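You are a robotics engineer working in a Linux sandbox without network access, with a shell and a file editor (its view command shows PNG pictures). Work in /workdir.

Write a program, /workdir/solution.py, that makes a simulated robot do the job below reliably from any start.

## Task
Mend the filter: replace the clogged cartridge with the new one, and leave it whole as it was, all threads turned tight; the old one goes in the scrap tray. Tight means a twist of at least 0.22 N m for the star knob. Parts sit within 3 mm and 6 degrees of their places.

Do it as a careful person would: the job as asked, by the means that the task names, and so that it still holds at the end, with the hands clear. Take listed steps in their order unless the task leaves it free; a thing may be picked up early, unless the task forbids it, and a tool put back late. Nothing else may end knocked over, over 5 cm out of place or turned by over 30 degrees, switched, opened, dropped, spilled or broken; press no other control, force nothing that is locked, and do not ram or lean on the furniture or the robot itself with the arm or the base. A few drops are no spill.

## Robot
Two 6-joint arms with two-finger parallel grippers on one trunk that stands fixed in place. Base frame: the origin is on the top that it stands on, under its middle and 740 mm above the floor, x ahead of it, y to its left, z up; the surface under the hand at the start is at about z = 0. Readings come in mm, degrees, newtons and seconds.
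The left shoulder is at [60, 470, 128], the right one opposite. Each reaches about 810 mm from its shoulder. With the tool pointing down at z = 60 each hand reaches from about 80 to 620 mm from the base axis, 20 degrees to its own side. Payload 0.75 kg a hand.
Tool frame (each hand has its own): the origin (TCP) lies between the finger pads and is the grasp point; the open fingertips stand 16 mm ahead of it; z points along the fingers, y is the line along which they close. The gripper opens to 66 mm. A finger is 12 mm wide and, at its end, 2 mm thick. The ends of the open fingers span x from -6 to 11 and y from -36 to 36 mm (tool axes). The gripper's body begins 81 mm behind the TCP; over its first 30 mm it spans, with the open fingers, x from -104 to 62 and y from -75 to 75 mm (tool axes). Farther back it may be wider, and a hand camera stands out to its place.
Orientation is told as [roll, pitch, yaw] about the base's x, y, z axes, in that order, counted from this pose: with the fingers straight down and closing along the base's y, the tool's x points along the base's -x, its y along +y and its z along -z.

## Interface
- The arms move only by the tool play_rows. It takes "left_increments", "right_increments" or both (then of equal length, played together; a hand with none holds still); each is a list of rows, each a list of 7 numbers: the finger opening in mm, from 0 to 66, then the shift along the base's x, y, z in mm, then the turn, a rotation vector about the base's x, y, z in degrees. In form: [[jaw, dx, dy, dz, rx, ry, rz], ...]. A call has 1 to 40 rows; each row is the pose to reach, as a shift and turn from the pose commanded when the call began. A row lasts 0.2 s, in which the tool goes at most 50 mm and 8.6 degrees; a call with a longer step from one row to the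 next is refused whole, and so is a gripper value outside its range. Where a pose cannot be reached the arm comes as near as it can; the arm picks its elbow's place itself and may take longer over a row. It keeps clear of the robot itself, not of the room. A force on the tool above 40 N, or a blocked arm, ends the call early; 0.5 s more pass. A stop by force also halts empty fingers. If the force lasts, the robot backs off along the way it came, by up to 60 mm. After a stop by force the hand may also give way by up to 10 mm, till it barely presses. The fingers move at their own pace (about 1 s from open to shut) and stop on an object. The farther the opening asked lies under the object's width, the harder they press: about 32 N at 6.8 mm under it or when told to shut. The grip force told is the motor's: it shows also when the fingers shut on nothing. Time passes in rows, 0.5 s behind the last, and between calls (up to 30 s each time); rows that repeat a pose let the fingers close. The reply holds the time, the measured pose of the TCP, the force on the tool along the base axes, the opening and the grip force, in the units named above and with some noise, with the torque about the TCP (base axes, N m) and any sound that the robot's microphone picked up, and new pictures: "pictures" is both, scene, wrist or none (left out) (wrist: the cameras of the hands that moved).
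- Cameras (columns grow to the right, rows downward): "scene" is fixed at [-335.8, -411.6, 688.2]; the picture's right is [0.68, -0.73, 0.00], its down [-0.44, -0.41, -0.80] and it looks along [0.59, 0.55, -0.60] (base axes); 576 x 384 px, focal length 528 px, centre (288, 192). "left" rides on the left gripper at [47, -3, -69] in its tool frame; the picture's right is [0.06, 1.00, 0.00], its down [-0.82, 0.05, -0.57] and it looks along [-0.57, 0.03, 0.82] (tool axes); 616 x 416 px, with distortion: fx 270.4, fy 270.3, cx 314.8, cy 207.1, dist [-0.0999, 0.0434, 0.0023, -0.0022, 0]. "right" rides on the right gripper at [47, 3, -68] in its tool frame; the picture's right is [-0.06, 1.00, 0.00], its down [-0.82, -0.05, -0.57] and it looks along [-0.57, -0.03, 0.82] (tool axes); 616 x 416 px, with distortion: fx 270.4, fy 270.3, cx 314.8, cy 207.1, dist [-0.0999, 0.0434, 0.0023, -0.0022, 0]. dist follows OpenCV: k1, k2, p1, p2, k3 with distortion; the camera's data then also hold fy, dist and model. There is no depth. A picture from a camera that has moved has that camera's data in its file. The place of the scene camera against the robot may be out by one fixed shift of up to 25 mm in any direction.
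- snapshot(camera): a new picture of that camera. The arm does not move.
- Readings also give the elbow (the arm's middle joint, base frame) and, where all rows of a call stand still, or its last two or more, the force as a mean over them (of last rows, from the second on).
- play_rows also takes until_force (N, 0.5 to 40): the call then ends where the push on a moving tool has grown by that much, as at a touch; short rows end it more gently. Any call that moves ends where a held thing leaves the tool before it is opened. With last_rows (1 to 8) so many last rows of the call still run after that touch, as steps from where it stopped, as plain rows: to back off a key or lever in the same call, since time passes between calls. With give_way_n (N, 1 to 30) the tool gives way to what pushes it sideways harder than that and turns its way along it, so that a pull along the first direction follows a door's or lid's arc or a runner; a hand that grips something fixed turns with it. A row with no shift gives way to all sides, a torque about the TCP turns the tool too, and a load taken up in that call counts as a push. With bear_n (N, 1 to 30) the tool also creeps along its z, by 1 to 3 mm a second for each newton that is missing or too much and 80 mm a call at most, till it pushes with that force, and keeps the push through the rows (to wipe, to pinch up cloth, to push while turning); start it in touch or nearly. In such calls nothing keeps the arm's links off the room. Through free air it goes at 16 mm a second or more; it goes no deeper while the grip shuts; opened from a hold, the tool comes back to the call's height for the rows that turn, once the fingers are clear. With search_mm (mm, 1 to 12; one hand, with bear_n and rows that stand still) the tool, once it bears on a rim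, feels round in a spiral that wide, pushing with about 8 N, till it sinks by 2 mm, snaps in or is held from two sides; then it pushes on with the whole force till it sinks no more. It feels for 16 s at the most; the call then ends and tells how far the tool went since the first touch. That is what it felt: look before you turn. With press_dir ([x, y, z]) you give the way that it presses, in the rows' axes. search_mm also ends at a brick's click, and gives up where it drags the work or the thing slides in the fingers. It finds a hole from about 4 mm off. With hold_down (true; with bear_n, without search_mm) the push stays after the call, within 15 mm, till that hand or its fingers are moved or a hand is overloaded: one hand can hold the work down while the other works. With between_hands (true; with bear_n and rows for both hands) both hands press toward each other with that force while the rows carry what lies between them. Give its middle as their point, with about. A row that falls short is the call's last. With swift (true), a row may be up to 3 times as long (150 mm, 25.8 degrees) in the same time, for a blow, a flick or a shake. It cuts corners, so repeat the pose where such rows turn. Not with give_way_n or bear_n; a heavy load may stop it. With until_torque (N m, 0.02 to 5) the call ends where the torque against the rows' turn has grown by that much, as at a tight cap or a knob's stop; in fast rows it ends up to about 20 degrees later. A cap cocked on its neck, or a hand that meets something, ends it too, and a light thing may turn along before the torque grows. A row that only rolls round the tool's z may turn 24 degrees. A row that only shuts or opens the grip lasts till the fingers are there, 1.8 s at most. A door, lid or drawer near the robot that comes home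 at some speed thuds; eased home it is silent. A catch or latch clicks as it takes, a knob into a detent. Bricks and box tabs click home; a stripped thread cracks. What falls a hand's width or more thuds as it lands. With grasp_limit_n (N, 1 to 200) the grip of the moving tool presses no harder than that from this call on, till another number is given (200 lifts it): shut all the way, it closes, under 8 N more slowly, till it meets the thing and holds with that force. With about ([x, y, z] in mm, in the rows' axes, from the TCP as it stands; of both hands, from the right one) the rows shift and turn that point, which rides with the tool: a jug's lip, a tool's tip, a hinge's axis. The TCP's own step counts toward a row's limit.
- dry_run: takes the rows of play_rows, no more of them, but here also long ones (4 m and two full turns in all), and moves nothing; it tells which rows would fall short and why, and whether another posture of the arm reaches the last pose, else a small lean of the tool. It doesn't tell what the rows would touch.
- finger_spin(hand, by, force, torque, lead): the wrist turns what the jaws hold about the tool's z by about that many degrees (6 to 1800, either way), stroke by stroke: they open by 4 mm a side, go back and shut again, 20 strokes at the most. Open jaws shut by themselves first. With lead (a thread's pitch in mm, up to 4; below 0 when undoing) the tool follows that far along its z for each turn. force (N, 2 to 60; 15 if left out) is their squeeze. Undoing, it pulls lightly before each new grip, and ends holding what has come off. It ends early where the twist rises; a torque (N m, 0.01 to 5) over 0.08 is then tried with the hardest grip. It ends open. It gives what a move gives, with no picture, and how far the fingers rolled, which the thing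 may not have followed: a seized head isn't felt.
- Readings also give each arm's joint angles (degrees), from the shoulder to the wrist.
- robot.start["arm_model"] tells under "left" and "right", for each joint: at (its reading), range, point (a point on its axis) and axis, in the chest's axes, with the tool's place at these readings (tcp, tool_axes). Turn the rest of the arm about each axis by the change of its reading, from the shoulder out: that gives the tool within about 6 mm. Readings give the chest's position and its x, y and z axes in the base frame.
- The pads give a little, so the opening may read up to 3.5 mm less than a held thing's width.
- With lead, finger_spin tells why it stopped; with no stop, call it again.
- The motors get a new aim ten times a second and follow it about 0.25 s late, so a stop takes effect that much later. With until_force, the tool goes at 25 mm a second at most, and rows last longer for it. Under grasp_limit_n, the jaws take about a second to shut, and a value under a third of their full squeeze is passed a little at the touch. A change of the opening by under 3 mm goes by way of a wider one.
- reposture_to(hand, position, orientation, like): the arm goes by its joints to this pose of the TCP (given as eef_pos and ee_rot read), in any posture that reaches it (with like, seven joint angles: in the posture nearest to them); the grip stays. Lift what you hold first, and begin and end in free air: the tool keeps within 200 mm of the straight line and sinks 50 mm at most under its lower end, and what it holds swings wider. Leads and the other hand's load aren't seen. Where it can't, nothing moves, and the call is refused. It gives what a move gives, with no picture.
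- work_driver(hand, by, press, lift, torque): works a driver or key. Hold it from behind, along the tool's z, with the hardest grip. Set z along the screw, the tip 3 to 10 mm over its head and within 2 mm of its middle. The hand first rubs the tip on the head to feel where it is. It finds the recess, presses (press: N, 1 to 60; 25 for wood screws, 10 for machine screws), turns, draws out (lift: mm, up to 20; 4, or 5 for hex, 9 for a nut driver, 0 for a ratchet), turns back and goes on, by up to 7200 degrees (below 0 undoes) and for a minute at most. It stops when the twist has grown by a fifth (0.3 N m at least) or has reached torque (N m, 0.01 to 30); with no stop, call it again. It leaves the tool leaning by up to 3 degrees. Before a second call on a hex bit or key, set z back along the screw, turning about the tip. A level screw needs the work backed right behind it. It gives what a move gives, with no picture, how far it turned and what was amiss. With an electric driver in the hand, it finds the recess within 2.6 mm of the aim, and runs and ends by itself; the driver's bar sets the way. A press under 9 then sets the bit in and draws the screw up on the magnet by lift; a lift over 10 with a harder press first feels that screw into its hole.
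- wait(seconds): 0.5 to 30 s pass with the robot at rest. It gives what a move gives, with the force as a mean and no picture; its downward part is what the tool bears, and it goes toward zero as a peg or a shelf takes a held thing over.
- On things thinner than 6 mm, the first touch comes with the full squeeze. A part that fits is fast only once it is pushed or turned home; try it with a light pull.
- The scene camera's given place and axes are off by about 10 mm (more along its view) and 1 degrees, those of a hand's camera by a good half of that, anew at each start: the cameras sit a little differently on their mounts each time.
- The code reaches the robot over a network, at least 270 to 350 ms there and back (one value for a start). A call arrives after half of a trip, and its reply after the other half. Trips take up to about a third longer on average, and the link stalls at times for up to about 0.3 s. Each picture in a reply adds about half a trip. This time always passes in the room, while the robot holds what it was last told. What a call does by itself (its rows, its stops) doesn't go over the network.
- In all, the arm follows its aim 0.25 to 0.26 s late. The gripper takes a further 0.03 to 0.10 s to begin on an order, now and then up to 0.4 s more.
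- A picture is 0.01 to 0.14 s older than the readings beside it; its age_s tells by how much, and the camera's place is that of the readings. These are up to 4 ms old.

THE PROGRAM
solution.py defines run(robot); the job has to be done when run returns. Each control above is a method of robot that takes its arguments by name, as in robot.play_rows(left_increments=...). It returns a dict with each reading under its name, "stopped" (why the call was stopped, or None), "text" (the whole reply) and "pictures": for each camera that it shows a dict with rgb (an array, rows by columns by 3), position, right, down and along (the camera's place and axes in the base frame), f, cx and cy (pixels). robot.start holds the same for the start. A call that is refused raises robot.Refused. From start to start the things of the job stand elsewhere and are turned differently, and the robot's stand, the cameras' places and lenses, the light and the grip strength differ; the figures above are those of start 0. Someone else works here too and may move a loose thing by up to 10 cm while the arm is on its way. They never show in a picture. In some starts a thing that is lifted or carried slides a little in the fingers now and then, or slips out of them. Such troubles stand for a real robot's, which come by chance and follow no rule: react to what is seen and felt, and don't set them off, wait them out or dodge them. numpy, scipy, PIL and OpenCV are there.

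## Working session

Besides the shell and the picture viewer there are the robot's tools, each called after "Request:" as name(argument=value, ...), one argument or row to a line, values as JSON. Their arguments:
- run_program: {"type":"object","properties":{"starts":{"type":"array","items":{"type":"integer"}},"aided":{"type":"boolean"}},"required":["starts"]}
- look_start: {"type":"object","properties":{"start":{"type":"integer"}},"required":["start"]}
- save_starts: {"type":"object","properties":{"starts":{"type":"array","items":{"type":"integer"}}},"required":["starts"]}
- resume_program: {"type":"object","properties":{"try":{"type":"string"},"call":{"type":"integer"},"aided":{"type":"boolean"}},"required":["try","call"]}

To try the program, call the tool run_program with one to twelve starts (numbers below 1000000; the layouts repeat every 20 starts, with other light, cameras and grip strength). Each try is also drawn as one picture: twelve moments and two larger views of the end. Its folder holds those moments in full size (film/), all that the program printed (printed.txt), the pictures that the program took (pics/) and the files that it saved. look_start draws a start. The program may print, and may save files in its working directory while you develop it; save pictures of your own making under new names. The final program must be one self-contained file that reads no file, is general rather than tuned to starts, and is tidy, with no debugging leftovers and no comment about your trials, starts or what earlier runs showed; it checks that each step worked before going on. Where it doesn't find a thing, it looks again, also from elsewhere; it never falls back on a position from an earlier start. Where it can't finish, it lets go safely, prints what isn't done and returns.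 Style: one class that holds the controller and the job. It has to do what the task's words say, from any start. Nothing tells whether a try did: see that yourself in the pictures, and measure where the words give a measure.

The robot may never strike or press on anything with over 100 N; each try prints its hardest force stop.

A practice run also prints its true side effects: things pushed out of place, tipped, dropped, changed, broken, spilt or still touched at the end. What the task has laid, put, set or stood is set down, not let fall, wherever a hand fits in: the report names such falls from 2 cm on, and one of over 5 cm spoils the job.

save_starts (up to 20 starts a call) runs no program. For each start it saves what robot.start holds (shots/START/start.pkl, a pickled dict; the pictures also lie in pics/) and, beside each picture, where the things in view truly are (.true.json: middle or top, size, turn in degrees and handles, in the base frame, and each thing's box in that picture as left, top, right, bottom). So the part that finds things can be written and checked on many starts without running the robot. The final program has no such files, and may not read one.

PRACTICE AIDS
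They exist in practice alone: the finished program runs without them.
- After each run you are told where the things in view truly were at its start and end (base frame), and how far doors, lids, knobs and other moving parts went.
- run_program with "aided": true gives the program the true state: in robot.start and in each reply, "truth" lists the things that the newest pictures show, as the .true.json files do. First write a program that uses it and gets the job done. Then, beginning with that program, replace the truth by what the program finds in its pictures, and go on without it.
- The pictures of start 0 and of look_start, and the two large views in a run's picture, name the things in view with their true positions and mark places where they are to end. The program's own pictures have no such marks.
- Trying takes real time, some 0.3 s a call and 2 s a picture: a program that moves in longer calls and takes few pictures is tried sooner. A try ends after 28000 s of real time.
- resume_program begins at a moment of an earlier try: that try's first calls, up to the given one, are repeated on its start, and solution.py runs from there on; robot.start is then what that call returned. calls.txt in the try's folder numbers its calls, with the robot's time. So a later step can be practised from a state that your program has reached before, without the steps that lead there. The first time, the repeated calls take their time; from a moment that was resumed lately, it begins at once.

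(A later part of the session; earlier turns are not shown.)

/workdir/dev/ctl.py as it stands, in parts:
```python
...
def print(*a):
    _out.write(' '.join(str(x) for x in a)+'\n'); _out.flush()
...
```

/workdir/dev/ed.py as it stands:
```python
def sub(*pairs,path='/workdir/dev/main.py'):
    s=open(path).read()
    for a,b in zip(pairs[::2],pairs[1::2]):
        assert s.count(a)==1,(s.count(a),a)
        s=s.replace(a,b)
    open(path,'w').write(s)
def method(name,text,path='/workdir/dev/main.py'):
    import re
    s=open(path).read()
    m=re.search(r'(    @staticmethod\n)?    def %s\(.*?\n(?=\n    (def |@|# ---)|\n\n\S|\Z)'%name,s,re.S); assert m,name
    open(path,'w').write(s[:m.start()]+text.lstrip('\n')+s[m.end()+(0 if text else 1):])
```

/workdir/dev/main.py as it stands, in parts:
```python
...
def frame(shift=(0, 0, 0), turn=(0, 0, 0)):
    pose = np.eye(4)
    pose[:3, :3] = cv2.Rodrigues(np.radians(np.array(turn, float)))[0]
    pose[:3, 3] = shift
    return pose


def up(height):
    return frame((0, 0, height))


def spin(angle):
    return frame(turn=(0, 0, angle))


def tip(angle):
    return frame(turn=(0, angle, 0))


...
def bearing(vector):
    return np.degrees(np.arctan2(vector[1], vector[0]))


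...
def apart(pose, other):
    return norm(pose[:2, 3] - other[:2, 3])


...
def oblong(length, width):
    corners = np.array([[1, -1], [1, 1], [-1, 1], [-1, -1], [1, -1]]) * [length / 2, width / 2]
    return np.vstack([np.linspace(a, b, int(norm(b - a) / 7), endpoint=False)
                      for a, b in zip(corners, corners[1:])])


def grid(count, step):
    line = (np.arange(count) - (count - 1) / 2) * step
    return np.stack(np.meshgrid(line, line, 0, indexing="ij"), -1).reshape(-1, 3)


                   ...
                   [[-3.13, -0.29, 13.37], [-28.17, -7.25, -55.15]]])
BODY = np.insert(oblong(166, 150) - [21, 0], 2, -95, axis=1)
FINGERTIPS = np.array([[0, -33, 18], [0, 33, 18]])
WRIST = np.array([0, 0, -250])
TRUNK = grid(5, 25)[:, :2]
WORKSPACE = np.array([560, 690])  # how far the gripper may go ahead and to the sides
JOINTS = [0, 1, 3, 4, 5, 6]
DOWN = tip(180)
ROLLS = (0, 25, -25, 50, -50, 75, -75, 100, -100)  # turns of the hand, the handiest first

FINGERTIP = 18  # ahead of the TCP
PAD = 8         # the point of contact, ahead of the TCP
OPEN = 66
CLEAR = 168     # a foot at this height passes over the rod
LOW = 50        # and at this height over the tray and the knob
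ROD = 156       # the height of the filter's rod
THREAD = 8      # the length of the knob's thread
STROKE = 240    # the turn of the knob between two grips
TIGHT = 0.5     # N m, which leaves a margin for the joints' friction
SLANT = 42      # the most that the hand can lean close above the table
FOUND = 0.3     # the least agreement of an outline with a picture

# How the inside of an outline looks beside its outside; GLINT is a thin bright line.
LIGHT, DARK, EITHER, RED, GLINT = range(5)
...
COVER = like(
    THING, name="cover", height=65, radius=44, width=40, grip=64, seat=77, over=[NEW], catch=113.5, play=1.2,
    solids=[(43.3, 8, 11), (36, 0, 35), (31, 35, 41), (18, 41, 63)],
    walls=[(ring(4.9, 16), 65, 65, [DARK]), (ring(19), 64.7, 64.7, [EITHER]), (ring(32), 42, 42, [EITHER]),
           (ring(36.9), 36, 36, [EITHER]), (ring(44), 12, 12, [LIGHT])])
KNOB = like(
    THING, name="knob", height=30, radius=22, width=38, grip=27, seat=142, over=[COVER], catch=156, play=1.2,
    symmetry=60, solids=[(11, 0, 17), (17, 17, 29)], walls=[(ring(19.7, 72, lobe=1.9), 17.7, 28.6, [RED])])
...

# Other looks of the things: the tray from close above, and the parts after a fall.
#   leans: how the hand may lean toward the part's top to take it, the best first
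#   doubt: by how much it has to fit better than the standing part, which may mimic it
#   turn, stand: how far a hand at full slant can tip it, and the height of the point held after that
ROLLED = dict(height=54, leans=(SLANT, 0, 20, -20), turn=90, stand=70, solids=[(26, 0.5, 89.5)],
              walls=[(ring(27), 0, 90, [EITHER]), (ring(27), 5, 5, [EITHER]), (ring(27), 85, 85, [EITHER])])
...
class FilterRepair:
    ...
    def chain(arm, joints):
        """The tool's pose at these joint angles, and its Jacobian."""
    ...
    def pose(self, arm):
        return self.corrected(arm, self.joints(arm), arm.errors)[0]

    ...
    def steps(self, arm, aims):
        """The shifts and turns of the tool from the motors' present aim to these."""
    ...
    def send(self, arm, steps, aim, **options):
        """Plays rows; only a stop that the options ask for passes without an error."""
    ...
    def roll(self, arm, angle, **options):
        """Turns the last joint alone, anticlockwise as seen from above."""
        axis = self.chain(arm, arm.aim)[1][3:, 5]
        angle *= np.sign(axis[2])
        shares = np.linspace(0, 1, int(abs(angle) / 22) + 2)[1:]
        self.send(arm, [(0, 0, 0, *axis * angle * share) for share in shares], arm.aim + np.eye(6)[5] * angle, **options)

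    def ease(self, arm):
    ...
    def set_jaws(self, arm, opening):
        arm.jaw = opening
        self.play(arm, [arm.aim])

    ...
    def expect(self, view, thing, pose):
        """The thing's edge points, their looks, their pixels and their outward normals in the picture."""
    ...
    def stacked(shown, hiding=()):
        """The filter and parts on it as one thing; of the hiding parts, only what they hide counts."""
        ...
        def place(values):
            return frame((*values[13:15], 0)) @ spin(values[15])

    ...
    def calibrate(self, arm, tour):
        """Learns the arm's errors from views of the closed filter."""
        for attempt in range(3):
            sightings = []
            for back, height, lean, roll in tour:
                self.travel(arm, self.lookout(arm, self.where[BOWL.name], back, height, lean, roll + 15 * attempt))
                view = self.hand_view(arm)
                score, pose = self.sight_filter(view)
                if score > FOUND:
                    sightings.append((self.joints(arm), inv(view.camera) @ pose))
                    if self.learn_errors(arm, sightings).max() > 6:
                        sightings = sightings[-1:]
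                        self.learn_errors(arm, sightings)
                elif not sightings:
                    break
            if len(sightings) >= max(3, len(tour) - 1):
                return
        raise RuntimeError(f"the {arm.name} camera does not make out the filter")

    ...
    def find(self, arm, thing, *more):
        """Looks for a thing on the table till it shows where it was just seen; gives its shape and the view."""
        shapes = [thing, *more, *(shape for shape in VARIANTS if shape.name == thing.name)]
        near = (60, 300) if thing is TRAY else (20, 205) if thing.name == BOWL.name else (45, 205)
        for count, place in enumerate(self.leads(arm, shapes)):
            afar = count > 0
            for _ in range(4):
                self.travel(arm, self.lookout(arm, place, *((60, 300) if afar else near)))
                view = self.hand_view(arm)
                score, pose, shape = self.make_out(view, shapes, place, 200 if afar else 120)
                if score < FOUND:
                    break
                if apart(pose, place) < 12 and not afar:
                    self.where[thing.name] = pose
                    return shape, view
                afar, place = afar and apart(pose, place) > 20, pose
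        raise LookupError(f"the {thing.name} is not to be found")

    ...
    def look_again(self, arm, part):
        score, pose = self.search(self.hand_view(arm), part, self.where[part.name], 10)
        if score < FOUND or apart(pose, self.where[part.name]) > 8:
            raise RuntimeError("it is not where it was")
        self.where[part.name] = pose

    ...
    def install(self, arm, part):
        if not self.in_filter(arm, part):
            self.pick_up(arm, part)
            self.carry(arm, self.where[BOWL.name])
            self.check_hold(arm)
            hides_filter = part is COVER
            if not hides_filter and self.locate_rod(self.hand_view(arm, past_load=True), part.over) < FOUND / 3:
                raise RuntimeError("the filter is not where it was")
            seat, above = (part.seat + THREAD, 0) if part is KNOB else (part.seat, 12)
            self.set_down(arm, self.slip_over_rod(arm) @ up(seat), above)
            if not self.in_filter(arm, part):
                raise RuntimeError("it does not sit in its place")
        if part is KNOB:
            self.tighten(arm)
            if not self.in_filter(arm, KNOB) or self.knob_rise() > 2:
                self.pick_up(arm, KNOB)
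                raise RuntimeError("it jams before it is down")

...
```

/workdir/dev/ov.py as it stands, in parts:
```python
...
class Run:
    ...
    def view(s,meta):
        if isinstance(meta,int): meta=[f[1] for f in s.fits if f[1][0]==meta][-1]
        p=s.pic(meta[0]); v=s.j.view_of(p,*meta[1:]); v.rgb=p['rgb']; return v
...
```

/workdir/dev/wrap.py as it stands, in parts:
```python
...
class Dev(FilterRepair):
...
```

```bash
cd /workdir/dev; python - <<'E'
from ed import *
sub('''FOUND = 0.3     # the least agreement of an outline with a picture
''','''FOUND = 0.3     # the least agreement of an outline with a picture
CONFIRMED = 0.2  # and the least for a thing that was there a moment ago
''',
'''        if score < FOUND or apart(pose, self.where[part.name]) > 8:''','''        if score < CONFIRMED or apart(pose, self.where[part.name]) > 8:''',
'''        if score < FOUND:
            raise RuntimeError("it sits badly''','''        if score < CONFIRMED:
            raise RuntimeError("it sits badly''',
'''part.over) < FOUND / 3:''','''part.over) < CONFIRMED / 2:''',
'''                elif not sightings:
                    break
''','''                elif not sightings:
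                    with suppress(LookupError):
                        self.find(arm, self.stacked([COVER, KNOB]))
                    break
''',
'''FINGERTIP = 18  # ahead of the TCP
PAD = 8         # the point of contact, ahead of the TCP
OPEN = 66
CLEAR = 168     # a foot at this height passes over the rod
LOW = 50        # and at this height over the tray and the knob
ROD = 156       # the height of the filter's rod
THREAD = 8      # the length of the knob's thread
STROKE = 240    # the turn of the knob between two grips
TIGHT = 0.5     # N m, which leaves a margin for the joints' friction
SLANT = 42      # the most that the hand can lean close above the table
FOUND = 0.3     # the least agreement of an outline with a picture
''','''FINGERTIP = 18   # ahead of the TCP
PAD = 8          # the point of contact, ahead of the TCP
OPEN = 66        # the gripper's widest opening
CLEAR = 168      # a foot at this height passes over the rod
LOW = 50         # and at this height over the tray and the knob
ROD = 156        # the height of the filter's rod
THREAD = 8       # the length of the knob's thread
STROKE = 240     # the turn of the knob between two grips
TIGHT = 0.5      # N m, which leaves a margin for the joints' friction
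SLANT = 42       # the most that the hand can lean close above the table
FOUND = 0.3      # the least agreement of an outline with a picture
''',
'''BODY = np.insert(oblong(166, 150) - [21, 0], 2, -95, axis=1)
''','''
# Points of the open hand that need room, in the tool's frame.
BODY = np.insert(oblong(166, 150) - [21, 0], 2, -95, axis=1)
''',
'''TRUNK = grid(5, 25)[:, :2]
WORKSPACE = np.array([560, 690])  # how far the gripper may go ahead and to the sides
JOINTS = [0, 1, 3, 4, 5, 6]
DOWN = tip(180)
''','''
TRUNK = grid(5, 25)[:, :2]  # the robot's footprint
WORKSPACE = np.array([560, 690])  # how far the gripper may go ahead and to the sides
JOINTS = [0, 1, 3, 4, 5, 6]  # those of the seven readings that move
DOWN = tip(180)  # the tool with its fingers straight down
''',
'''# Other looks of the things: the tray from close above, and the parts after a fall.
#   leans: how the hand may lean toward the part's top to take it, the best first
#   doubt: by how much it has to fit better than the standing part, which may mimic it
#   turn, stand: how far a hand at full slant can tip it, and the height of the point held after that
''','''# Other shapes of the things: the filter's bare plate, the tray from close above, and the parts after a fall.
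#   lie: the pose of the part's foot in the shape's frame; ground: the height of that frame
#   doubt: by how much it has to fit better than the usual shape, which may mimic it
#   leans: how the hand may lean toward the part's top to take it, the best first
#   aside: how far beside its middle it is gripped
#   turn, stand: how far the hand tips it toward upright, and the height of the point held after that
''')
E
awk 'length>120{print FILENAME":"NR": "length": "$0}' main.py; python -m pyflakes main.py 2>&1 | head -3
```

```text
main.py:427: 121:         self.send(arm, [(0, 0, 0, *axis * angle * share) for share in shares], arm.aim + np.eye(6)[5] * angle, **options)
main.py:548: 122:         profile = ndimage.map_coordinates(view.layers, np.broadcast_arrays(rows, columns, looks), order=1, mode="nearest")
main.py:587: 121:                 points, looks, pixels, normals = (each[::len(each) // 60 + 1] for each in self.expect(view, thing, pose))
main.py:645: 123:         guesses = [frame(knob[:3, 3] + [0, 0, 23], tilt) @ spin(bearing(place[:, 0])) @ up(-middle) for tilt in grid(3, 4)]
python3.13: No module named pyflakes
```

```bash
cd /workdir/dev; python - <<'E'
from ed import *
sub('''        shares = np.linspace(0, 1, int(abs(angle) / 22) + 2)[1:]
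        self.send(arm, [(0, 0, 0, *axis * angle * share) for share in shares], arm.aim + np.eye(6)[5] * angle, **options)
''','''        steps = [(0, 0, 0, *axis * each) for each in np.linspace(0, angle, int(abs(angle) / 22) + 2)[1:]]
        self.send(arm, steps, arm.aim + np.eye(6)[5] * angle, **options)
''',
'''        profile = ndimage.map_coordinates(view.layers, np.broadcast_arrays(rows, columns, looks), order=1, mode="nearest")
''','''        probes = np.broadcast_arrays(rows, columns, looks)
        profile = ndimage.map_coordinates(view.layers, probes, order=1, mode="nearest")
''',
'''                points, looks, pixels, normals = (each[::len(each) // 60 + 1] for each in self.expect(view, thing, pose))
''','''                edges = self.expect(view, thing, pose)
                points, looks, pixels, normals = (each[::len(each) // 60 + 1] for each in edges)
''',
'''        guesses = [frame(knob[:3, 3] + [0, 0, 23], tilt) @ spin(bearing(place[:, 0])) @ up(-middle) for tilt in grid(3, 4)]
''','''        guesses = [frame(knob[:3, 3] + [0, 0, 23], tilt) @ spin(bearing(place[:, 0])) @ up(-middle)
                   for tilt in grid(3, 4)]
''')
E
cat drop2.py | head -40; cat > drop4.py <<'E'


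def play(self, arm, aims):
    if not hasattr(self, "rng"):
        self.rng = np.random.default_rng(int(self.robot.start["pictures"]["scene"]["rgb"].sum()))
        self.which = [("knob", 0), ("cover", 0), ("cover", 0), ("clogged cartridge", 0), ("clogged cartridge", 0), ("new cartridge", 1), ("cover", 1), ("cover", 1), ("cover", 1), ("knob", 1)][self.rng.integers(10)]
        self.due = self.rng.uniform(10, {"knob": 650, "cover": 450}.get(self.which[0], 330))
    names = [f.name for f in traceback.extract_stack()]
    if arm.held and (arm.held.name, "install" in names) == self.which and "carry" in names:
        pts = np.array([self.chain(arm, a)[0][:3, 3] for a in [arm.aim, *aims]])
        run = np.cumsum(norm(np.diff(pts, axis=0), axis=1))
        if run[-1] > self.due:
            k = min(int(np.searchsorted(run, self.due)), 36)
            aims = (list(aims) + [aims[-1]] * 4)[:k + 4]
            rows = self.rows(arm, self.steps(arm, aims))
            for r in rows[arm.name + "_increments"][k:]:
                r[0] = arm.held.width + 8
            self.now = self.robot.play_rows(**rows)
            arm.aim = aims[-1]
            self.which = None
            print("DROP", arm.held.name, self.pose(arm)[:3, 3].round())
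            self.set_jaws(arm, OPEN)
        self.due -= run[-1]
    FilterRepair.play(self, arm, aims)


Dev.play = play
E
cat main.py wrap.py drop4.py > ../solution.py; cd /tmp; python -c "
import sys; sys.path.insert(0,'/workdir'); sys.dont_write_bytecode=True; import solution"
```

```text
PLAN = {0: [("knob", 60, 50), ("new cartridge", 25, 45)], 1: [("cover", 30, 65), ("clogged cartridge", 25, 45)],
        2: [("knob", 100, 20), ("cover", 30, -62)], 3: [("knob", 45, 65), ("clogged cartridge", 30, -40), ("new cartridge", 30, -40)]}


def carry(self, arm, place):
    if not hasattr(self, "plan"):
        self.rng = np.random.default_rng(int(abs(self.robot.start["left_joint angles"][0]) * 1000 + abs(arm.errors[0]) * 1e5))
        self.plan = {n: (h, t) for n, h, t in PLAN[int(self.rng.integers(4))]}
    if arm.held.name in self.plan and not arm.held.turn:
        h, t = self.plan.pop(arm.held.name)
        spot = self.free_spot(arm)
        spot = spot @ frame((280 - apart(spot, arm.base), 0, 0))
        FilterRepair.carry(self, arm, spot)
        g = arm.held.grip
        for k in range(50):
            goal = up(h + g) @ spot @ spin(self.rng.choice([-1, 1]) * self.rng.uniform(40, 130)) @ tip(-t * (1 - k / 200)) @ leaning(arm.held, 0) @ up(g)
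            if self.easy(arm, goal) and self.room(arm.held, goal, np.eye(4)) > -3 * k:
                break
        self.go(arm, goal)
        print("DROP", arm.held.name, h, t)
        self.set_jaws(arm, OPEN)
    FilterRepair.carry(self, arm, place)


Dev.carry = carry
Dev.tighten = lambda self, arm: None
Dev.knob_rise_ = FilterRepair.knob_rise
_inst = Dev.install
def install(self, arm, part):
    if part is KNOB:
        self.knob_rise = lambda: 0
    _inst(self, arm, part)
Dev.install = install
```

Request:
run_program(
  starts=[85,76,77,80,81,82,83,84,86,87,89,94],
  aided=true,
)

```text
start 85: the program ran to its end; ended at 466 s after 188 calls; force stops 0; side effects: none; picture: runs/029_start85/film.png
truly, at the start (base frame, mm): new cartridge middle [234.0, -226.0, 45.0], turned -57.0 degrees; filter cover middle [140.0, -50.0, 110.0], turned -90.0 degrees; star knob middle [140.0, -50.0, 157.0], turned -90.0 degrees; filter scrap top [156.0, 243.0, 4.0], turned -119.0 degrees; oil filter leaflet middle [401.0, -55.0, 133.0], turned -89.0 degrees; oil filter bowl middle [140.0, -50.0, 78.0], turned -90.0 degrees; scrap tray middle [156.0, 243.0, 18.0], turned -119.0 degrees
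truly, at the end (base frame, mm): new cartridge middle [247.0, -246.0, 45.0], turned -60.0 degrees; filter cover middle [169.0, -194.0, 33.0], turned -148.0 degrees; star knob middle [339.0, -538.0, 15.0], turned -164.0 degrees; clogged cartridge middle [140.0, -50.0, 67.0], turned -90.0 degrees; filter scrap top [156.0, 243.0, 4.0], turned -119.0 degrees; scrap tray middle [156.0, 243.0, 18.0], turned -119.0 degrees
Done: take off the knob
DROP cover [ 257. -280.  242.]
cover: it is not between the fingers
Stopped: the cover lies where the right hand cannot take it. Not done: take off the cover, put the clogged cartridge in the tray, fit the new cartridge, refit the cover, tighten the knob.
clock 465.2 calls 189 cpu 80

start 76: the program ran to its end; ended at 644 s after 201 calls; force stops 0; side effects: none; picture: runs/029_start76/film.png
truly, at the start (base frame, mm): new cartridge middle [157.0, -242.0, 45.0], turned -70.0 degrees; filter cover middle [190.0, 0.0, 110.0], turned -90.0 degrees; star knob middle [190.0, 0.0, 157.0], turned -90.0 degrees; filter scrap top [162.0, 277.0, 4.0], turned -53.0 degrees; oil filter leaflet middle [467.0, -40.0, 133.0], turned -80.0 degrees; oil filter bowl middle [190.0, 0.0, 78.0], turned -90.0 degrees; scrap tray middle [162.0, 277.0, 18.0], turned -53.0 degrees
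truly, at the end (base frame, mm): new cartridge middle [156.0, -244.0, 45.0], turned -70.0 degrees; filter cover middle [190.0, 0.0, 110.0], turned -90.0 degrees; star knob middle [183.0, -190.0, 19.0], turned -101.0 degrees; filter scrap top [162.0, 277.0, 4.0], turned -53.0 degrees; scrap tray middle [162.0, 277.0, 18.0], turned -53.0 degrees
DROP knob [ 220. -120.  203.]
knob: it is not between the fingers
Stopped: the knob is not to be found. Not done: take off the knob, take off the cover, put the clogged cartridge in the tray, fit the new cartridge, refit the cover, tighten the knob.
clock 643.6 calls 202 cpu 259

start 77: the program ran to its end; ended at 1461 s after 643 calls; force stops 0; side effects: none; picture: runs/029_start77/film.png
truly, at the start (base frame, mm): new cartridge middle [104.0, -237.0, 45.0], turned 164.0 degrees; filter cover middle [190.0, 0.0, 110.0], turned -90.0 degrees; star knob middle [190.0, 0.0, 157.0], turned -90.0 degrees; filter scrap top [261.0, 259.0, 4.0], turned -87.0 degrees; oil filter bowl middle [190.0, 0.0, 78.0], turned -90.0 degrees; oil filter leaflet middle [473.0, -7.0, 133.0], turned -89.0 degrees; scrap tray middle [261.0, 259.0, 18.0], turned -87.0 degrees
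truly, at the end (base frame, mm): new cartridge middle [191.0, 0.0, 67.0], turned 88.0 degrees; filter cover middle [191.0, 0.0, 110.0], turned -88.0 degrees; star knob middle [190.0, 0.0, 157.0], turned 3.0 degrees; clogged cartridge middle [262.0, 258.0, 49.0], turned -62.0 degrees; filter scrap top [261.0, 259.0, 4.0], turned -87.0 degrees; scrap tray middle [261.0, 259.0, 18.0], turned -87.0 degrees
Done: take off the knob
Done: take off the cover
Done: put the clogged cartridge in the tray
DROP new cartridge [ 142. -120.  253.]
new cartridge: it is not between the fingers
new cartridge: it is not where it was
Done: fit the new cartridge
Done: refit the cover
Done: tighten the knob
clock 1461.2 calls 644 cpu 131

start 80: the program ran to its end; ended at 1094 s after 542 calls; force stops 0; side effects: none; picture: runs/029_start80/film.png
truly, at the start (base frame, mm): new cartridge middle [225.0, -269.0, 45.0], turned -105.0 degrees; filter cover middle [240.0, -50.0, 110.0], turned -90.0 degrees; star knob middle [240.0, -50.0, 157.0], turned -90.0 degrees; filter scrap top [150.0, 225.0, 4.0], turned -55.0 degrees; oil filter bowl middle [240.0, -50.0, 78.0], turned -90.0 degrees; oil filter leaflet middle [535.0, -46.0, 133.0], turned -102.0 degrees; scrap tray middle [150.0, 225.0, 18.0], turned -55.0 degrees
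truly, at the end (base frame, mm): new cartridge middle [240.0, -49.0, 67.0], turned -89.0 degrees; filter cover middle [240.0, -50.0, 110.0], turned -93.0 degrees; star knob middle [240.0, -50.0, 157.0], turned -110.0 degrees; clogged cartridge middle [151.0, 220.0, 49.0], turned -88.0 degrees; filter scrap top [150.0, 224.0, 4.0], turned -55.0 degrees; scrap tray middle [150.0, 224.0, 18.0], turned -55.0 degrees
DROP knob [ 338. -524.   79.]
knob: it is not between the fingers
Done: take off the knob
Done: take off the cover
Done: put the clogged cartridge in the tray
Done: fit the new cartridge
Done: refit the cover
knob: it is not where it was
Done: tighten the knob
clock 1093.8 calls 543 cpu 92

start 81: the program ran to its end; ended at 869 s after 452 calls; force stops 0; side effects: none; picture: runs/029_start81/film.png
truly, at the start (base frame, mm): new cartridge middle [153.0, -256.0, 45.0], turned 37.0 degrees; filter cover middle [240.0, -50.0, 110.0], turned -90.0 degrees; star knob middle [240.0, -50.0, 157.0], turned -90.0 degrees; filter scrap top [162.0, 208.0, 4.0], turned -54.0 degrees; oil filter bowl middle [240.0, -50.0, 78.0], turned -90.0 degrees; oil filter leaflet middle [503.0, -165.0, 133.0], turned -92.0 degrees; scrap tray middle [162.0, 208.0, 18.0], turned -54.0 degrees
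truly, at the end (base frame, mm): new cartridge middle [240.0, -50.0, 67.0], turned 42.0 degrees; filter cover middle [240.0, -49.0, 110.0], turned -93.0 degrees; star knob middle [240.0, -50.0, 157.0], turned -3.0 degrees; clogged cartridge middle [163.0, 204.0, 49.0], turned -87.0 degrees; filter scrap top [162.0, 208.0, 4.0], turned -54.0 degrees; scrap tray middle [162.0, 208.0, 18.0], turned -54.0 degrees; oil filter leaflet middle [503.0, -165.0, 133.0], turned -92.0 degrees
Done: take off the knob
Done: take off the cover
Done: put the clogged cartridge in the tray
Done: fit the new cartridge
DROP cover [ 265. -216.  113.]
cover: it is not between the fingers
Done: refit the cover
Done: tighten the knob
clock 868.6 calls 453 cpu 73

start 82: the program ran to its end; ended at 899 s after 468 calls; force stops 0; side effects: none; picture: runs/029_start82/film.png
truly, at the start (base frame, mm): new cartridge middle [105.0, -147.0, 45.0], turned -138.0 degrees; filter cover middle [240.0, -50.0, 110.0], turned -90.0 degrees; star knob middle [240.0, -50.0, 157.0], turned -90.0 degrees; filter scrap top [256.0, 180.0, 4.0], turned -85.0 degrees; scrap tray middle [256.0, 180.0, 18.0], turned -85.0 degrees; oil filter bowl middle [240.0, -50.0, 78.0], turned -90.0 degrees; oil filter leaflet middle [540.0, 45.0, 133.0], turned -87.0 degrees
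truly, at the end (base frame, mm): new cartridge middle [240.0, -50.0, 67.0], turned -159.0 degrees; filter cover middle [241.0, -50.0, 110.0], turned -91.0 degrees; star knob middle [240.0, -50.0, 157.0], turned -3.0 degrees; clogged cartridge middle [256.0, 177.0, 49.0], turned -75.0 degrees; filter scrap top [256.0, 180.0, 4.0], turned -85.0 degrees; scrap tray middle [256.0, 180.0, 18.0], turned -85.0 degrees
Done: take off the knob
Done: take off the cover
Done: put the clogged cartridge in the tray
new cartridge: it sits badly in the fingers
Done: fit the new cartridge
Done: refit the cover
Done: tighten the knob
clock 899.1 calls 469 cpu 75

start 83: the program ran to its end; ended at 893 s after 454 calls; force stops 0; side effects: none; picture: runs/029_start83/film.png
truly, at the start (base frame, mm): new cartridge middle [213.0, -242.0, 45.0], turned -124.0 degrees; filter cover middle [190.0, 0.0, 110.0], turned -90.0 degrees; star knob middle [190.0, 0.0, 157.0], turned -90.0 degrees; filter scrap top [289.0, 230.0, 4.0], turned -88.0 degrees; oil filter bowl middle [190.0, 0.0, 78.0], turned -90.0 degrees; oil filter leaflet middle [514.0, -86.0, 133.0], turned -92.0 degrees; scrap tray middle [289.0, 230.0, 18.0], turned -88.0 degrees
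truly, at the end (base frame, mm): new cartridge middle [190.0, -1.0, 67.0], turned -107.0 degrees; filter cover middle [190.0, 0.0, 110.0], turned -84.0 degrees; star knob middle [191.0, -1.0, 157.0], turned -118.0 degrees; clogged cartridge middle [289.0, 229.0, 49.0], turned -62.0 degrees; filter scrap top [289.0, 230.0, 4.0], turned -88.0 degrees; scrap tray middle [289.0, 230.0, 18.0], turned -88.0 degrees
Done: take off the knob
Done: take off the cover
Done: put the clogged cartridge in the tray
Done: fit the new cartridge
DROP cover [203. -55. 240.]
cover: it is not between the fingers
Done: refit the cover
Done: tighten the knob
clock 892.4 calls 455 cpu 87

start 84: the program ran to its end; ended at 630 s after 288 calls; force stops 0; side effects: none; picture: runs/029_start84/film.png
truly, at the start (base frame, mm): new cartridge middle [169.0, 330.0, 45.0], turned -138.0 degrees; filter cover middle [160.0, 50.0, 110.0], turned 90.0 degrees; star knob middle [160.0, 50.0, 157.0], turned 90.0 degrees; filter scrap top [55.0, -192.0, 4.0], turned 117.0 degrees; oil filter bowl middle [160.0, 50.0, 78.0], turned 90.0 degrees
truly, at the end (base frame, mm): new cartridge middle [169.0, 330.0, 45.0], turned -138.0 degrees; filter cover middle [218.0, 178.0, 40.0], turned 97.0 degrees; star knob middle [314.0, 530.0, 15.0], turned 161.0 degrees; clogged cartridge middle [160.0, 50.0, 67.0], turned 90.0 degrees; filter scrap top [55.0, -192.0, 4.0], turned 117.0 degrees
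Done: take off the knob
DROP cover [233. 177. 114.]
cover: it is not between the fingers
cover: it is not where it was
cover: it is not where it was
cover: it is not where it was
cover: it is not where it was
cover: it is not where it was
cover: it is not where it was
cover: it is not where it was
cover: it is not where it was
cover: it is not where it was
cover: it is not where it was
cover: it is not where it was
Stopped: the cover went wrong time and again. Not done: take off the cover, put the clogged cartridge in the tray, fit the new cartridge, refit the cover, tighten the knob.
clock 629.7 calls 289 cpu 136

start 86: the program ran to its end; ended at 897 s after 449 calls; force stops 0; side effects: none; picture: runs/029_start86/film.png
truly, at the start (base frame, mm): new cartridge middle [131.0, -239.0, 45.0], turned 119.0 degrees; filter cover middle [240.0, -50.0, 110.0], turned -90.0 degrees; star knob middle [240.0, -50.0, 157.0], turned -90.0 degrees; filter scrap top [263.0, 239.0, 4.0], turned -58.0 degrees; oil filter leaflet middle [453.0, -126.0, 133.0], turned -88.0 degrees; oil filter bowl middle [240.0, -50.0, 78.0], turned -90.0 degrees; scrap tray middle [263.0, 239.0, 18.0], turned -58.0 degrees
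truly, at the end (base frame, mm): new cartridge middle [240.0, -49.0, 67.0], turned 113.0 degrees; filter cover middle [240.0, -50.0, 110.0], turned -90.0 degrees; star knob middle [240.0, -50.0, 157.0], turned -4.0 degrees; clogged cartridge middle [264.0, 238.0, 49.0], turned -67.0 degrees; scrap tray middle [263.0, 239.0, 18.0], turned -58.0 degrees; oil filter leaflet middle [453.0, -126.0, 133.0], turned -88.0 degrees
Done: take off the knob
Done: take off the cover
Done: put the clogged cartridge in the tray
Done: fit the new cartridge
DROP cover [ 271. -378.  116.]
cover: it is not between the fingers
Done: refit the cover
Done: tighten the knob
clock 897.3 calls 450 cpu 72

start 87: the program ran to its end; ended at 930 s after 481 calls; force stops 1, the hardest at 46 N; side effects: none; picture: runs/029_start87/film.png
truly, at the start (base frame, mm): new cartridge middle [112.0, -260.0, 45.0], turned 172.0 degrees; filter cover middle [140.0, -50.0, 110.0], turned -90.0 degrees; star knob middle [140.0, -50.0, 157.0], turned -90.0 degrees; filter scrap top [80.0, 237.0, 4.0], turned -84.0 degrees; oil filter leaflet middle [377.0, 8.0, 133.0], turned -72.0 degrees; oil filter bowl middle [140.0, -50.0, 78.0], turned -90.0 degrees; scrap tray middle [80.0, 237.0, 18.0], turned -84.0 degrees
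truly, at the end (base frame, mm): new cartridge middle [141.0, -50.0, 67.0], turned 174.0 degrees; filter cover middle [140.0, -49.0, 110.0], turned -88.0 degrees; star knob middle [140.0, -50.0, 157.0], turned -157.0 degrees; clogged cartridge middle [81.0, 236.0, 49.0], turned -94.0 degrees; filter scrap top [80.0, 237.0, 4.0], turned -84.0 degrees; scrap tray middle [80.0, 237.0, 18.0], turned -84.0 degrees
DROP knob [ 192. -186.  136.]
knob: it is not between the fingers
knob: the right arm was stopped: stopped in row 3 (right hand): the force on the tool passed its limit at 46 N (the readings are from after the stop); the commanded pose is now the measured one
Done: take off the knob
Done: take off the cover
Done: put the clogged cartridge in the tray
Done: fit the new cartridge
Done: refit the cover
Done: tighten the knob
clock 930.0 calls 482 cpu 77

start 89: the program ran to its end; ended at 1245 s after 588 calls; force stops 0; side effects: none; picture: runs/029_start89/film.png
truly, at the start (base frame, mm): new cartridge middle [164.0, -233.0, 45.0], turned 30.0 degrees; filter cover middle [140.0, -50.0, 110.0], turned -90.0 degrees; star knob middle [140.0, -50.0, 157.0], turned -90.0 degrees; filter scrap top [223.0, 219.0, 4.0], turned -55.0 degrees; oil filter leaflet middle [408.0, -130.0, 133.0], turned -88.0 degrees; oil filter bowl middle [140.0, -50.0, 78.0], turned -90.0 degrees; scrap tray middle [223.0, 219.0, 18.0], turned -55.0 degrees
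truly, at the end (base frame, mm): filter cover middle [140.0, -50.0, 110.0], turned -87.0 degrees; star knob middle [140.0, -50.0, 157.0], turned -97.0 degrees; clogged cartridge middle [226.0, 214.0, 49.0], turned -69.0 degrees; filter scrap top [223.0, 219.0, 4.0], turned -55.0 degrees; scrap tray middle [223.0, 219.0, 18.0], turned -55.0 degrees; oil filter leaflet middle [408.0, -130.0, 133.0], turned -88.0 degrees
Done: take off the knob
Done: take off the cover
Done: put the clogged cartridge in the tray
DROP new cartridge [132. -51. 258.]
new cartridge: it is not between the fingers
new cartridge: it is not where it was
Done: fit the new cartridge
Done: refit the cover
Done: tighten the knob
clock 1244.6 calls 589 cpu 125

start 94: the program ran to its end; ended at 862 s after 451 calls; force stops 0; side effects: none; picture: runs/029_start94/film.png
truly, at the start (base frame, mm): new cartridge middle [263.0, 308.0, 45.0], turned 31.0 degrees; filter cover middle [160.0, 100.0, 110.0], turned 90.0 degrees; star knob middle [160.0, 100.0, 157.0], turned 90.0 degrees; filter scrap top [66.0, -181.0, 4.0], turned 76.0 degrees; oil filter bowl middle [160.0, 100.0, 78.0], turned 90.0 degrees
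truly, at the end (base frame, mm): filter cover middle [161.0, 100.0, 110.0], turned 89.0 degrees; star knob middle [160.0, 100.0, 157.0], turned 169.0 degrees; clogged cartridge middle [68.0, -178.0, 49.0], turned 99.0 degrees; filter scrap top [66.0, -181.0, 4.0], turned 76.0 degrees
Done: take off the knob
Done: take off the cover
Done: put the clogged cartridge in the tray
Done: fit the new cartridge
DROP cover [205. 197. 244.]
cover: it is not between the fingers
Done: refit the cover
Done: tighten the knob
clock 862.1 calls 452 cpu 78
```

```bash
cd /workdir/dev; for s in 84 87 82; do echo == $s; p="not where\|stopped=stopped\|sits badly"; n=$(grep -n "$p" ../runs/029_start$s/out.txt | head -1 | cut -d: -f1); sed -n $((n-14)),$((n))p ../runs/029_start$s/out.txt | sed 's/  */ /g' | cut -c1-180; done; echo == 85; grep -v "has_way" ../runs/029_start85/out.txt | grep -B8 -m1 "set_right(" | sed 's/  */ /g' | cut -c1-180; echo == 76;  grep "search(knob" ../runs/029_start76/out.txt | grep -v ",10)\|,100)" | head -12 | sed 's/  */ /g' | cut -c1-180
```

```text
== 84
# 154 326s find(left,cover)
# 155 328s go(left,[211. 216.7 205. ]t[-0. 0.]b121) -> [211.8 216.3 203.6]t[-0.2 -0.2]b120 F[ 2.6 -3.8 1.6] Tz 0.01 w 66.0
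# 156 328s search(cover,[234. 178.1 0. ]t[0.4 0. ]b121,120) -> (0.42,[227.5 170.5 1.6]t[ 0.2 -0.2]b4) TRUE [218. 178. 40.]
# 156 328s search(cover,[234. 178.1 0. ]t[0.4 0. ]b121,120) -> (0.45,[231.3 181.6 1.6]t[-0.1 -0.3]b-114) TRUE [218. 178. 40.]
# 156 328s search(cover,[234. 178.1 85. ]t[0.4 0. ]b121,120) -> (0.24,[354.5 278.4 80.9]t[-0.1 0. ]b180) TRUE [218. 178. 40.]
# 156 328s search(cover,[234. 178.1 0. ]t[0.4 0. ]b121,120) -> (0.49,[227.4 183.1 -1. ]t[-0. -0.]b-4) TRUE [218. 178. 40.]
# 156 328s search(cover,[234. 178.1 0. ]t[0.4 0. ]b121,120) -> (0.37,[212. 145.4 -6.3]t[-0. -0.]b71) TRUE [218. 178. 40.]
# 156 328s set_right(left,cover)
# 157 328s has_way(left,[259.5 203.5 62.9]t[-5. 8.6]b120,cover) -> True
# 157 328s take(left,cover,0,[-1.4 38. 63.9]t[-9.9 -0. ]b180)
# 157 328s approach(left,cover,0,[-1.4 38. 63.9]t[-9.9 -0. ]b180)
# 158 338s go(left,[259.5 203.5 201. ]t[-5. 8.6]b120) -> [258.1 203.5 200.1]t[-4.8 8.1]b120 F[-0.8 0.4 1.6] Tz 0.00 w 66.0
# 159 341s go(left,[259.5 203.5 96.9]t[-5. 8.6]b120) -> [259.8 203.6 96.5]t[-5. 8.6]b121 F[-0.6 1.1 3. ] Tz -0.05 w 66.0
# 160 341s search(cover,[227.4 183.1 -1. ]t[-0. -0.]b-4,10) -> (0.14,[234.9 180.2 -2.7]t[-0. -0.1]b0) TRUE [218. 178. 40.]
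# 160 341s approach RAISED RuntimeError it is not where it was
== 87
# 132 288s find(right,knob)
# 133 289s go(right,[ 172.9 -226.7 205. ]t[-0. -0.]b-115) -> [ 174.2 -226.3 203.7]t[-0.2 0.3]b-115 F[3.2 3.4 1.5] Tz -0.01 w 65.9
# 134 289s search(knob,[ 191.8 -185.9 0. ]t[1.1 1.1]b-115,120) -> (0.79,[ 188.3 -177.4 -2.4]t[0. 0.]b-114) TRUE [ 194. -175. 15.]
# 134 289s search(knob,[ 191.8 -185.9 0. ]t[1.1 1.1]b-115,120) -> (0.29,[ 188.8 -174.3 5.8]t[-0.1 -0. ]b36) TRUE [ 194. -175. 15.]
# 135 289s has_way(right,[ 188.3 -177.4 24.6]t[-0. -0.]b-114,knob) -> True
# 135 289s take(right,knob,0,[ 0. 0. 27.]t[-0. -0.]b180)
# 135 289s approach(right,knob,0,[ 0. 0. 27.]t[-0. -0.]b180)
# 136 293s go(right,[ 188.3 -177.4 201. ]t[-0. -0.]b-114) -> [ 189.1 -176.2 202.4]t[-0.3 -0.2]b-114 F[-1.6 -4.4 -1.8] Tz 0.00 w 65.9
# 137 296s go(right,[ 188.3 -177.4 60.6]t[-0. -0.]b-114) -> [ 188.1 -176.4 60.2]t[0.2 0.1]b-114 F[0.8 1.1 1.5] Tz 0.05 w 65.9
# 138 296s search(knob,[ 188.3 -177.4 -2.4]t[0. 0.]b-114,10) -> (0.80,[ 187.3 -178.1 0.2]t[ 0. -0.]b6) TRUE [ 194. -175. 15.]
# 138 296s align(right,[ 187.3 -178.1 60.2]t[-0. -0.]b-114) -> [ 188.1 -176.4 60.2]t[0.2 0.1]b-114 F[0.8 1.1 1.5] Tz 0.05 w 65.9
# 139 299s go(right,[ 187.3 -178.1 27.2]t[-0. -0.]b-114) -> [ 187.2 -177. 31.1]t[ 0.1 -0.2]b-113 F[-0.2 -3.2 17.8] Tz 0.16 w 65.8
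# 140 299s search(knob,[ 187.3 -178.1 0.2]t[ 0. -0.]b6,10) -> (0.77,[ 186.7 -178.3 -0.2]t[0.1 0.1]b6) TRUE [ 194. -175. 15.]
# 141 301s go(right,[ 186.7 -178.3 26.8]t[-0. -0.]b-114) -> [ 187.2 -176.9 31. ]t[-0.1 -0.5]b-113 F[-2.5 -6.4 27.7] Tz 0.24 w 65.9
 !! #142 stopped=stopped in row 3 (right hand): the force on the tool passed its limit at 46 N (the readings are from after the stop); the commanded pose is now the measured one he
== 82
# 207 449s go(right,[ 106.1 -195.4 205. ]t[-0. -0.]b-100) -> [ 106. -195.6 204.4]t[0.1 0.2]b-100 F[0.3 4.2 0.9] Tz 0.01 w 66.0
# 208 449s search(new cartridge,[ 113.5 -151. 0. ]t[-0.1 0.1]b-3,120) -> (0.80,[ 109.9 -150.6 0.2]t[-0. 0.4]b1) TRUE [ 105. -147. 45.]
# 209 449s has_way(right,[ 109.9 -150.6 81.2]t[-0. -0.]b-99,new cartridge) -> True
# 209 449s take(right,new cartridge,0,[ 0. 0. 81.]t[-0. -0.]b180)
# 209 449s approach(right,new cartridge,0,[ 0. 0. 81.]t[-0. -0.]b180)
# 210 452s go(right,[ 109.9 -150.6 201. ]t[-0. -0.]b-99) -> [ 110.1 -149.9 200.5]t[-0.2 -0.2]b-99 F[-0.7 -3.9 -2. ] Tz 0.04 w 66.0
# 211 454s go(right,[ 109.9 -150.6 123.2]t[-0. -0.]b-99) -> [ 110.1 -150.6 123.5]t[-0.2 -0.1]b-99 F[0. 0.9 2.2] Tz 0.05 w 66.0
# 212 454s search(new cartridge,[ 109.9 -150.6 0.2]t[-0. 0.4]b1,10) -> (0.71,[ 109.2 -150.6 0.9]t[0. 0.2]b2) TRUE [ 105. -147. 45.]
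# 212 454s align(right,[ 109.2 -150.6 123.5]t[-0. -0.]b-99) -> [ 110.1 -150.6 123.5]t[-0.2 -0.1]b-99 F[0. 0.9 2.2] Tz 0.05 w 66.0
# 213 458s go(right,[ 109.2 -150.6 81.9]t[-0. -0.]b-99) -> [ 109.3 -150.4 81.1]t[ 0. -0.1]b-99 F[0.6 0.7 1.8] Tz 0.00 w 66.0
# 214 458s search(new cartridge,[ 109.2 -150.6 0.9]t[0. 0.2]b2,10) -> (0.60,[ 108.9 -150.3 0.8]t[ 0.1 -0.1]b5) TRUE [ 105. -147. 45.]
# 214 458s align(right,[ 108.9 -150.3 81.8]t[-0. -0.]b-99) -> [ 109.3 -150.4 81.1]t[ 0. -0.1]b-99 F[0.6 0.7 1.8] Tz 0.00 w 66.0
# 215 460s set_jaws(right,0) -> [ 108.1 -150.2 80.3]t[0.1 0.1]b-99 F[0.1 0.2 4.8] Tz 0.00 w 51.8
# 216 462s go(right,[ 108.1 -150.2 129.5]t[0.1 0.1]b-99) -> [ 108.9 -148.4 130.6]t[0.1 0.1]b-99 F[ 0.1 -1.2 -2.9] Tz -0.01 w 51.2
# 217 462s check_hold RAISED RuntimeError it sits badly in the fingers
== 85
# 155 351s search(cover,[ 256. -281.5 0. ]t[0.3 0.2]b-142,120) -> (0.26,[ 179.7 -219. -2. ]t[-0. -0.]b1) TRUE [ 169. -194. 33.]
# 155 351s search(cover,[ 256. -281.5 0. ]t[0.3 0.2]b-142,120) -> (0.42,[ 154.9 -170.8 -3. ]t[-0. 0.1]b-64) TRUE [ 169. -194. 33.]
# 156 362s go(right,[ 141.3 -213.7 205. ]t[-0. -0.]b-108) -> [ 144. -214.6 205.8]t[-0.4 -0.4]b-108 F[-1.2 -3.1 -1.8] Tz -0.01 w 65.9
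# 157 362s search(cover,[ 154.9 -170.8 0. ]t[-0. 0.1]b-64,120) -> (0.20,[ 279. -236.4 -2.1]t[-0.1 0.1]b2) TRUE [ 169. -194. 33.]
# 157 362s search(cover,[ 154.9 -170.8 0. ]t[-0. 0.1]b-64,120) -> (0.17,[ 271.9 -243.4 -5.2]t[0. 0.1]b61) TRUE [ 169. -194. 33.]
# 157 362s search(cover,[ 154.9 -170.8 85. ]t[-0. 0.1]b-64,120) -> (0.23,[ 52. -89.2 84.4]t[-0. -0.]b166) TRUE [ 169. -194. 33.]
# 157 362s search(cover,[ 154.9 -170.8 0. ]t[-0. 0.1]b-64,120) -> (0.18,[ 161.6 -206.3 -0.6]t[-0. 0.]b0) TRUE [ 169. -194. 33.]
# 157 362s search(cover,[ 154.9 -170.8 0. ]t[-0. 0.1]b-64,120) -> (0.33,[ 156.1 -170.6 -3.2]t[ 0.2 -0.5]b-65) TRUE [ 169. -194. 33.]
# 157 362s set_right(right,cover)
== 76
# 116 257s search(knob,[ 220.2 -120.9 0. ]t[1.2 1.6]b-115,120) -> (0.14,[ 180.1 -183.4 -0.3]t[0. 0.]b48) TRUE [ 183. -190. 19.]
# 116 257s search(knob,[ 220.2 -120.9 0. ]t[1.2 1.6]b-115,120) -> (0.09,[ 179.8 -183.2 -2. ]t[ 0. -0.]b28) TRUE [ 183. -190. 19.]
# 116 257s search(knob,[ 220.2 -120.9 0. ]t[1.2 1.6]b-115,120) -> (0.14,[ 170.5 -187.1 -3.6]t[-0. -0.]b-12) TRUE [ 183. -190. 19.]
# 116 257s search(knob,[ 220.2 -120.9 0. ]t[1.2 1.6]b-115,120) -> (0.41,[ 170.2 -188.1 3.2]t[-0.2 0.1]b-11) TRUE [ 183. -190. 19.]
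# 118 263s search(knob,[ 170.2 -188.1 0. ]t[-0.2 0.1]b-11,120) -> (0.22,[ 183.2 -185.2 -1.3]t[-0. 0.]b17) TRUE [ 183. -190. 19.]
# 118 263s search(knob,[ 170.2 -188.1 0. ]t[-0.2 0.1]b-11,120) -> (0.19,[ 182.8 -180.2 -1.8]t[ 0. -0.1]b-15) TRUE [ 183. -190. 19.]
# 118 263s search(knob,[ 170.2 -188.1 0. ]t[-0.2 0.1]b-11,120) -> (0.18,[189.6 -63.2 -0.6]t[0.2 0. ]b176) TRUE [ 183. -190. 19.]
# 118 263s search(knob,[ 170.2 -188.1 0. ]t[-0.2 0.1]b-11,120) -> (0.21,[ 188.3 -184.4 -0.6]t[-0.1 -0. ]b170) TRUE [ 183. -190. 19.]
# 119 263s search(knob,[ 190. -260. 0.]t[0. 0.]b0,400) -> (0.53,[ 174.7 -190.1 -0.1]t[ 0. -0.1]b40) TRUE [ 183. -190. 19.]
# 121 273s search(knob,[ 174.7 -190.1 0. ]t[ 0. -0.1]b40,200) -> (0.31,[ 179.5 -182.9 -0.1]t[-0. 0.]b-2) TRUE [ 183. -190. 19.]
# 121 273s search(knob,[ 174.7 -190.1 0. ]t[ 0. -0.1]b40,200) -> (0.21,[ 182.7 -180.3 -1.8]t[ 0. -0.1]b28) TRUE [ 183. -190. 19.]
# 121 273s search(knob,[ 174.7 -190.1 0. ]t[ 0. -0.1]b40,200) -> (0.17,[ 181. -186.3 -0.6]t[ 0. -0.]b114) TRUE [ 183. -190. 19.]
```

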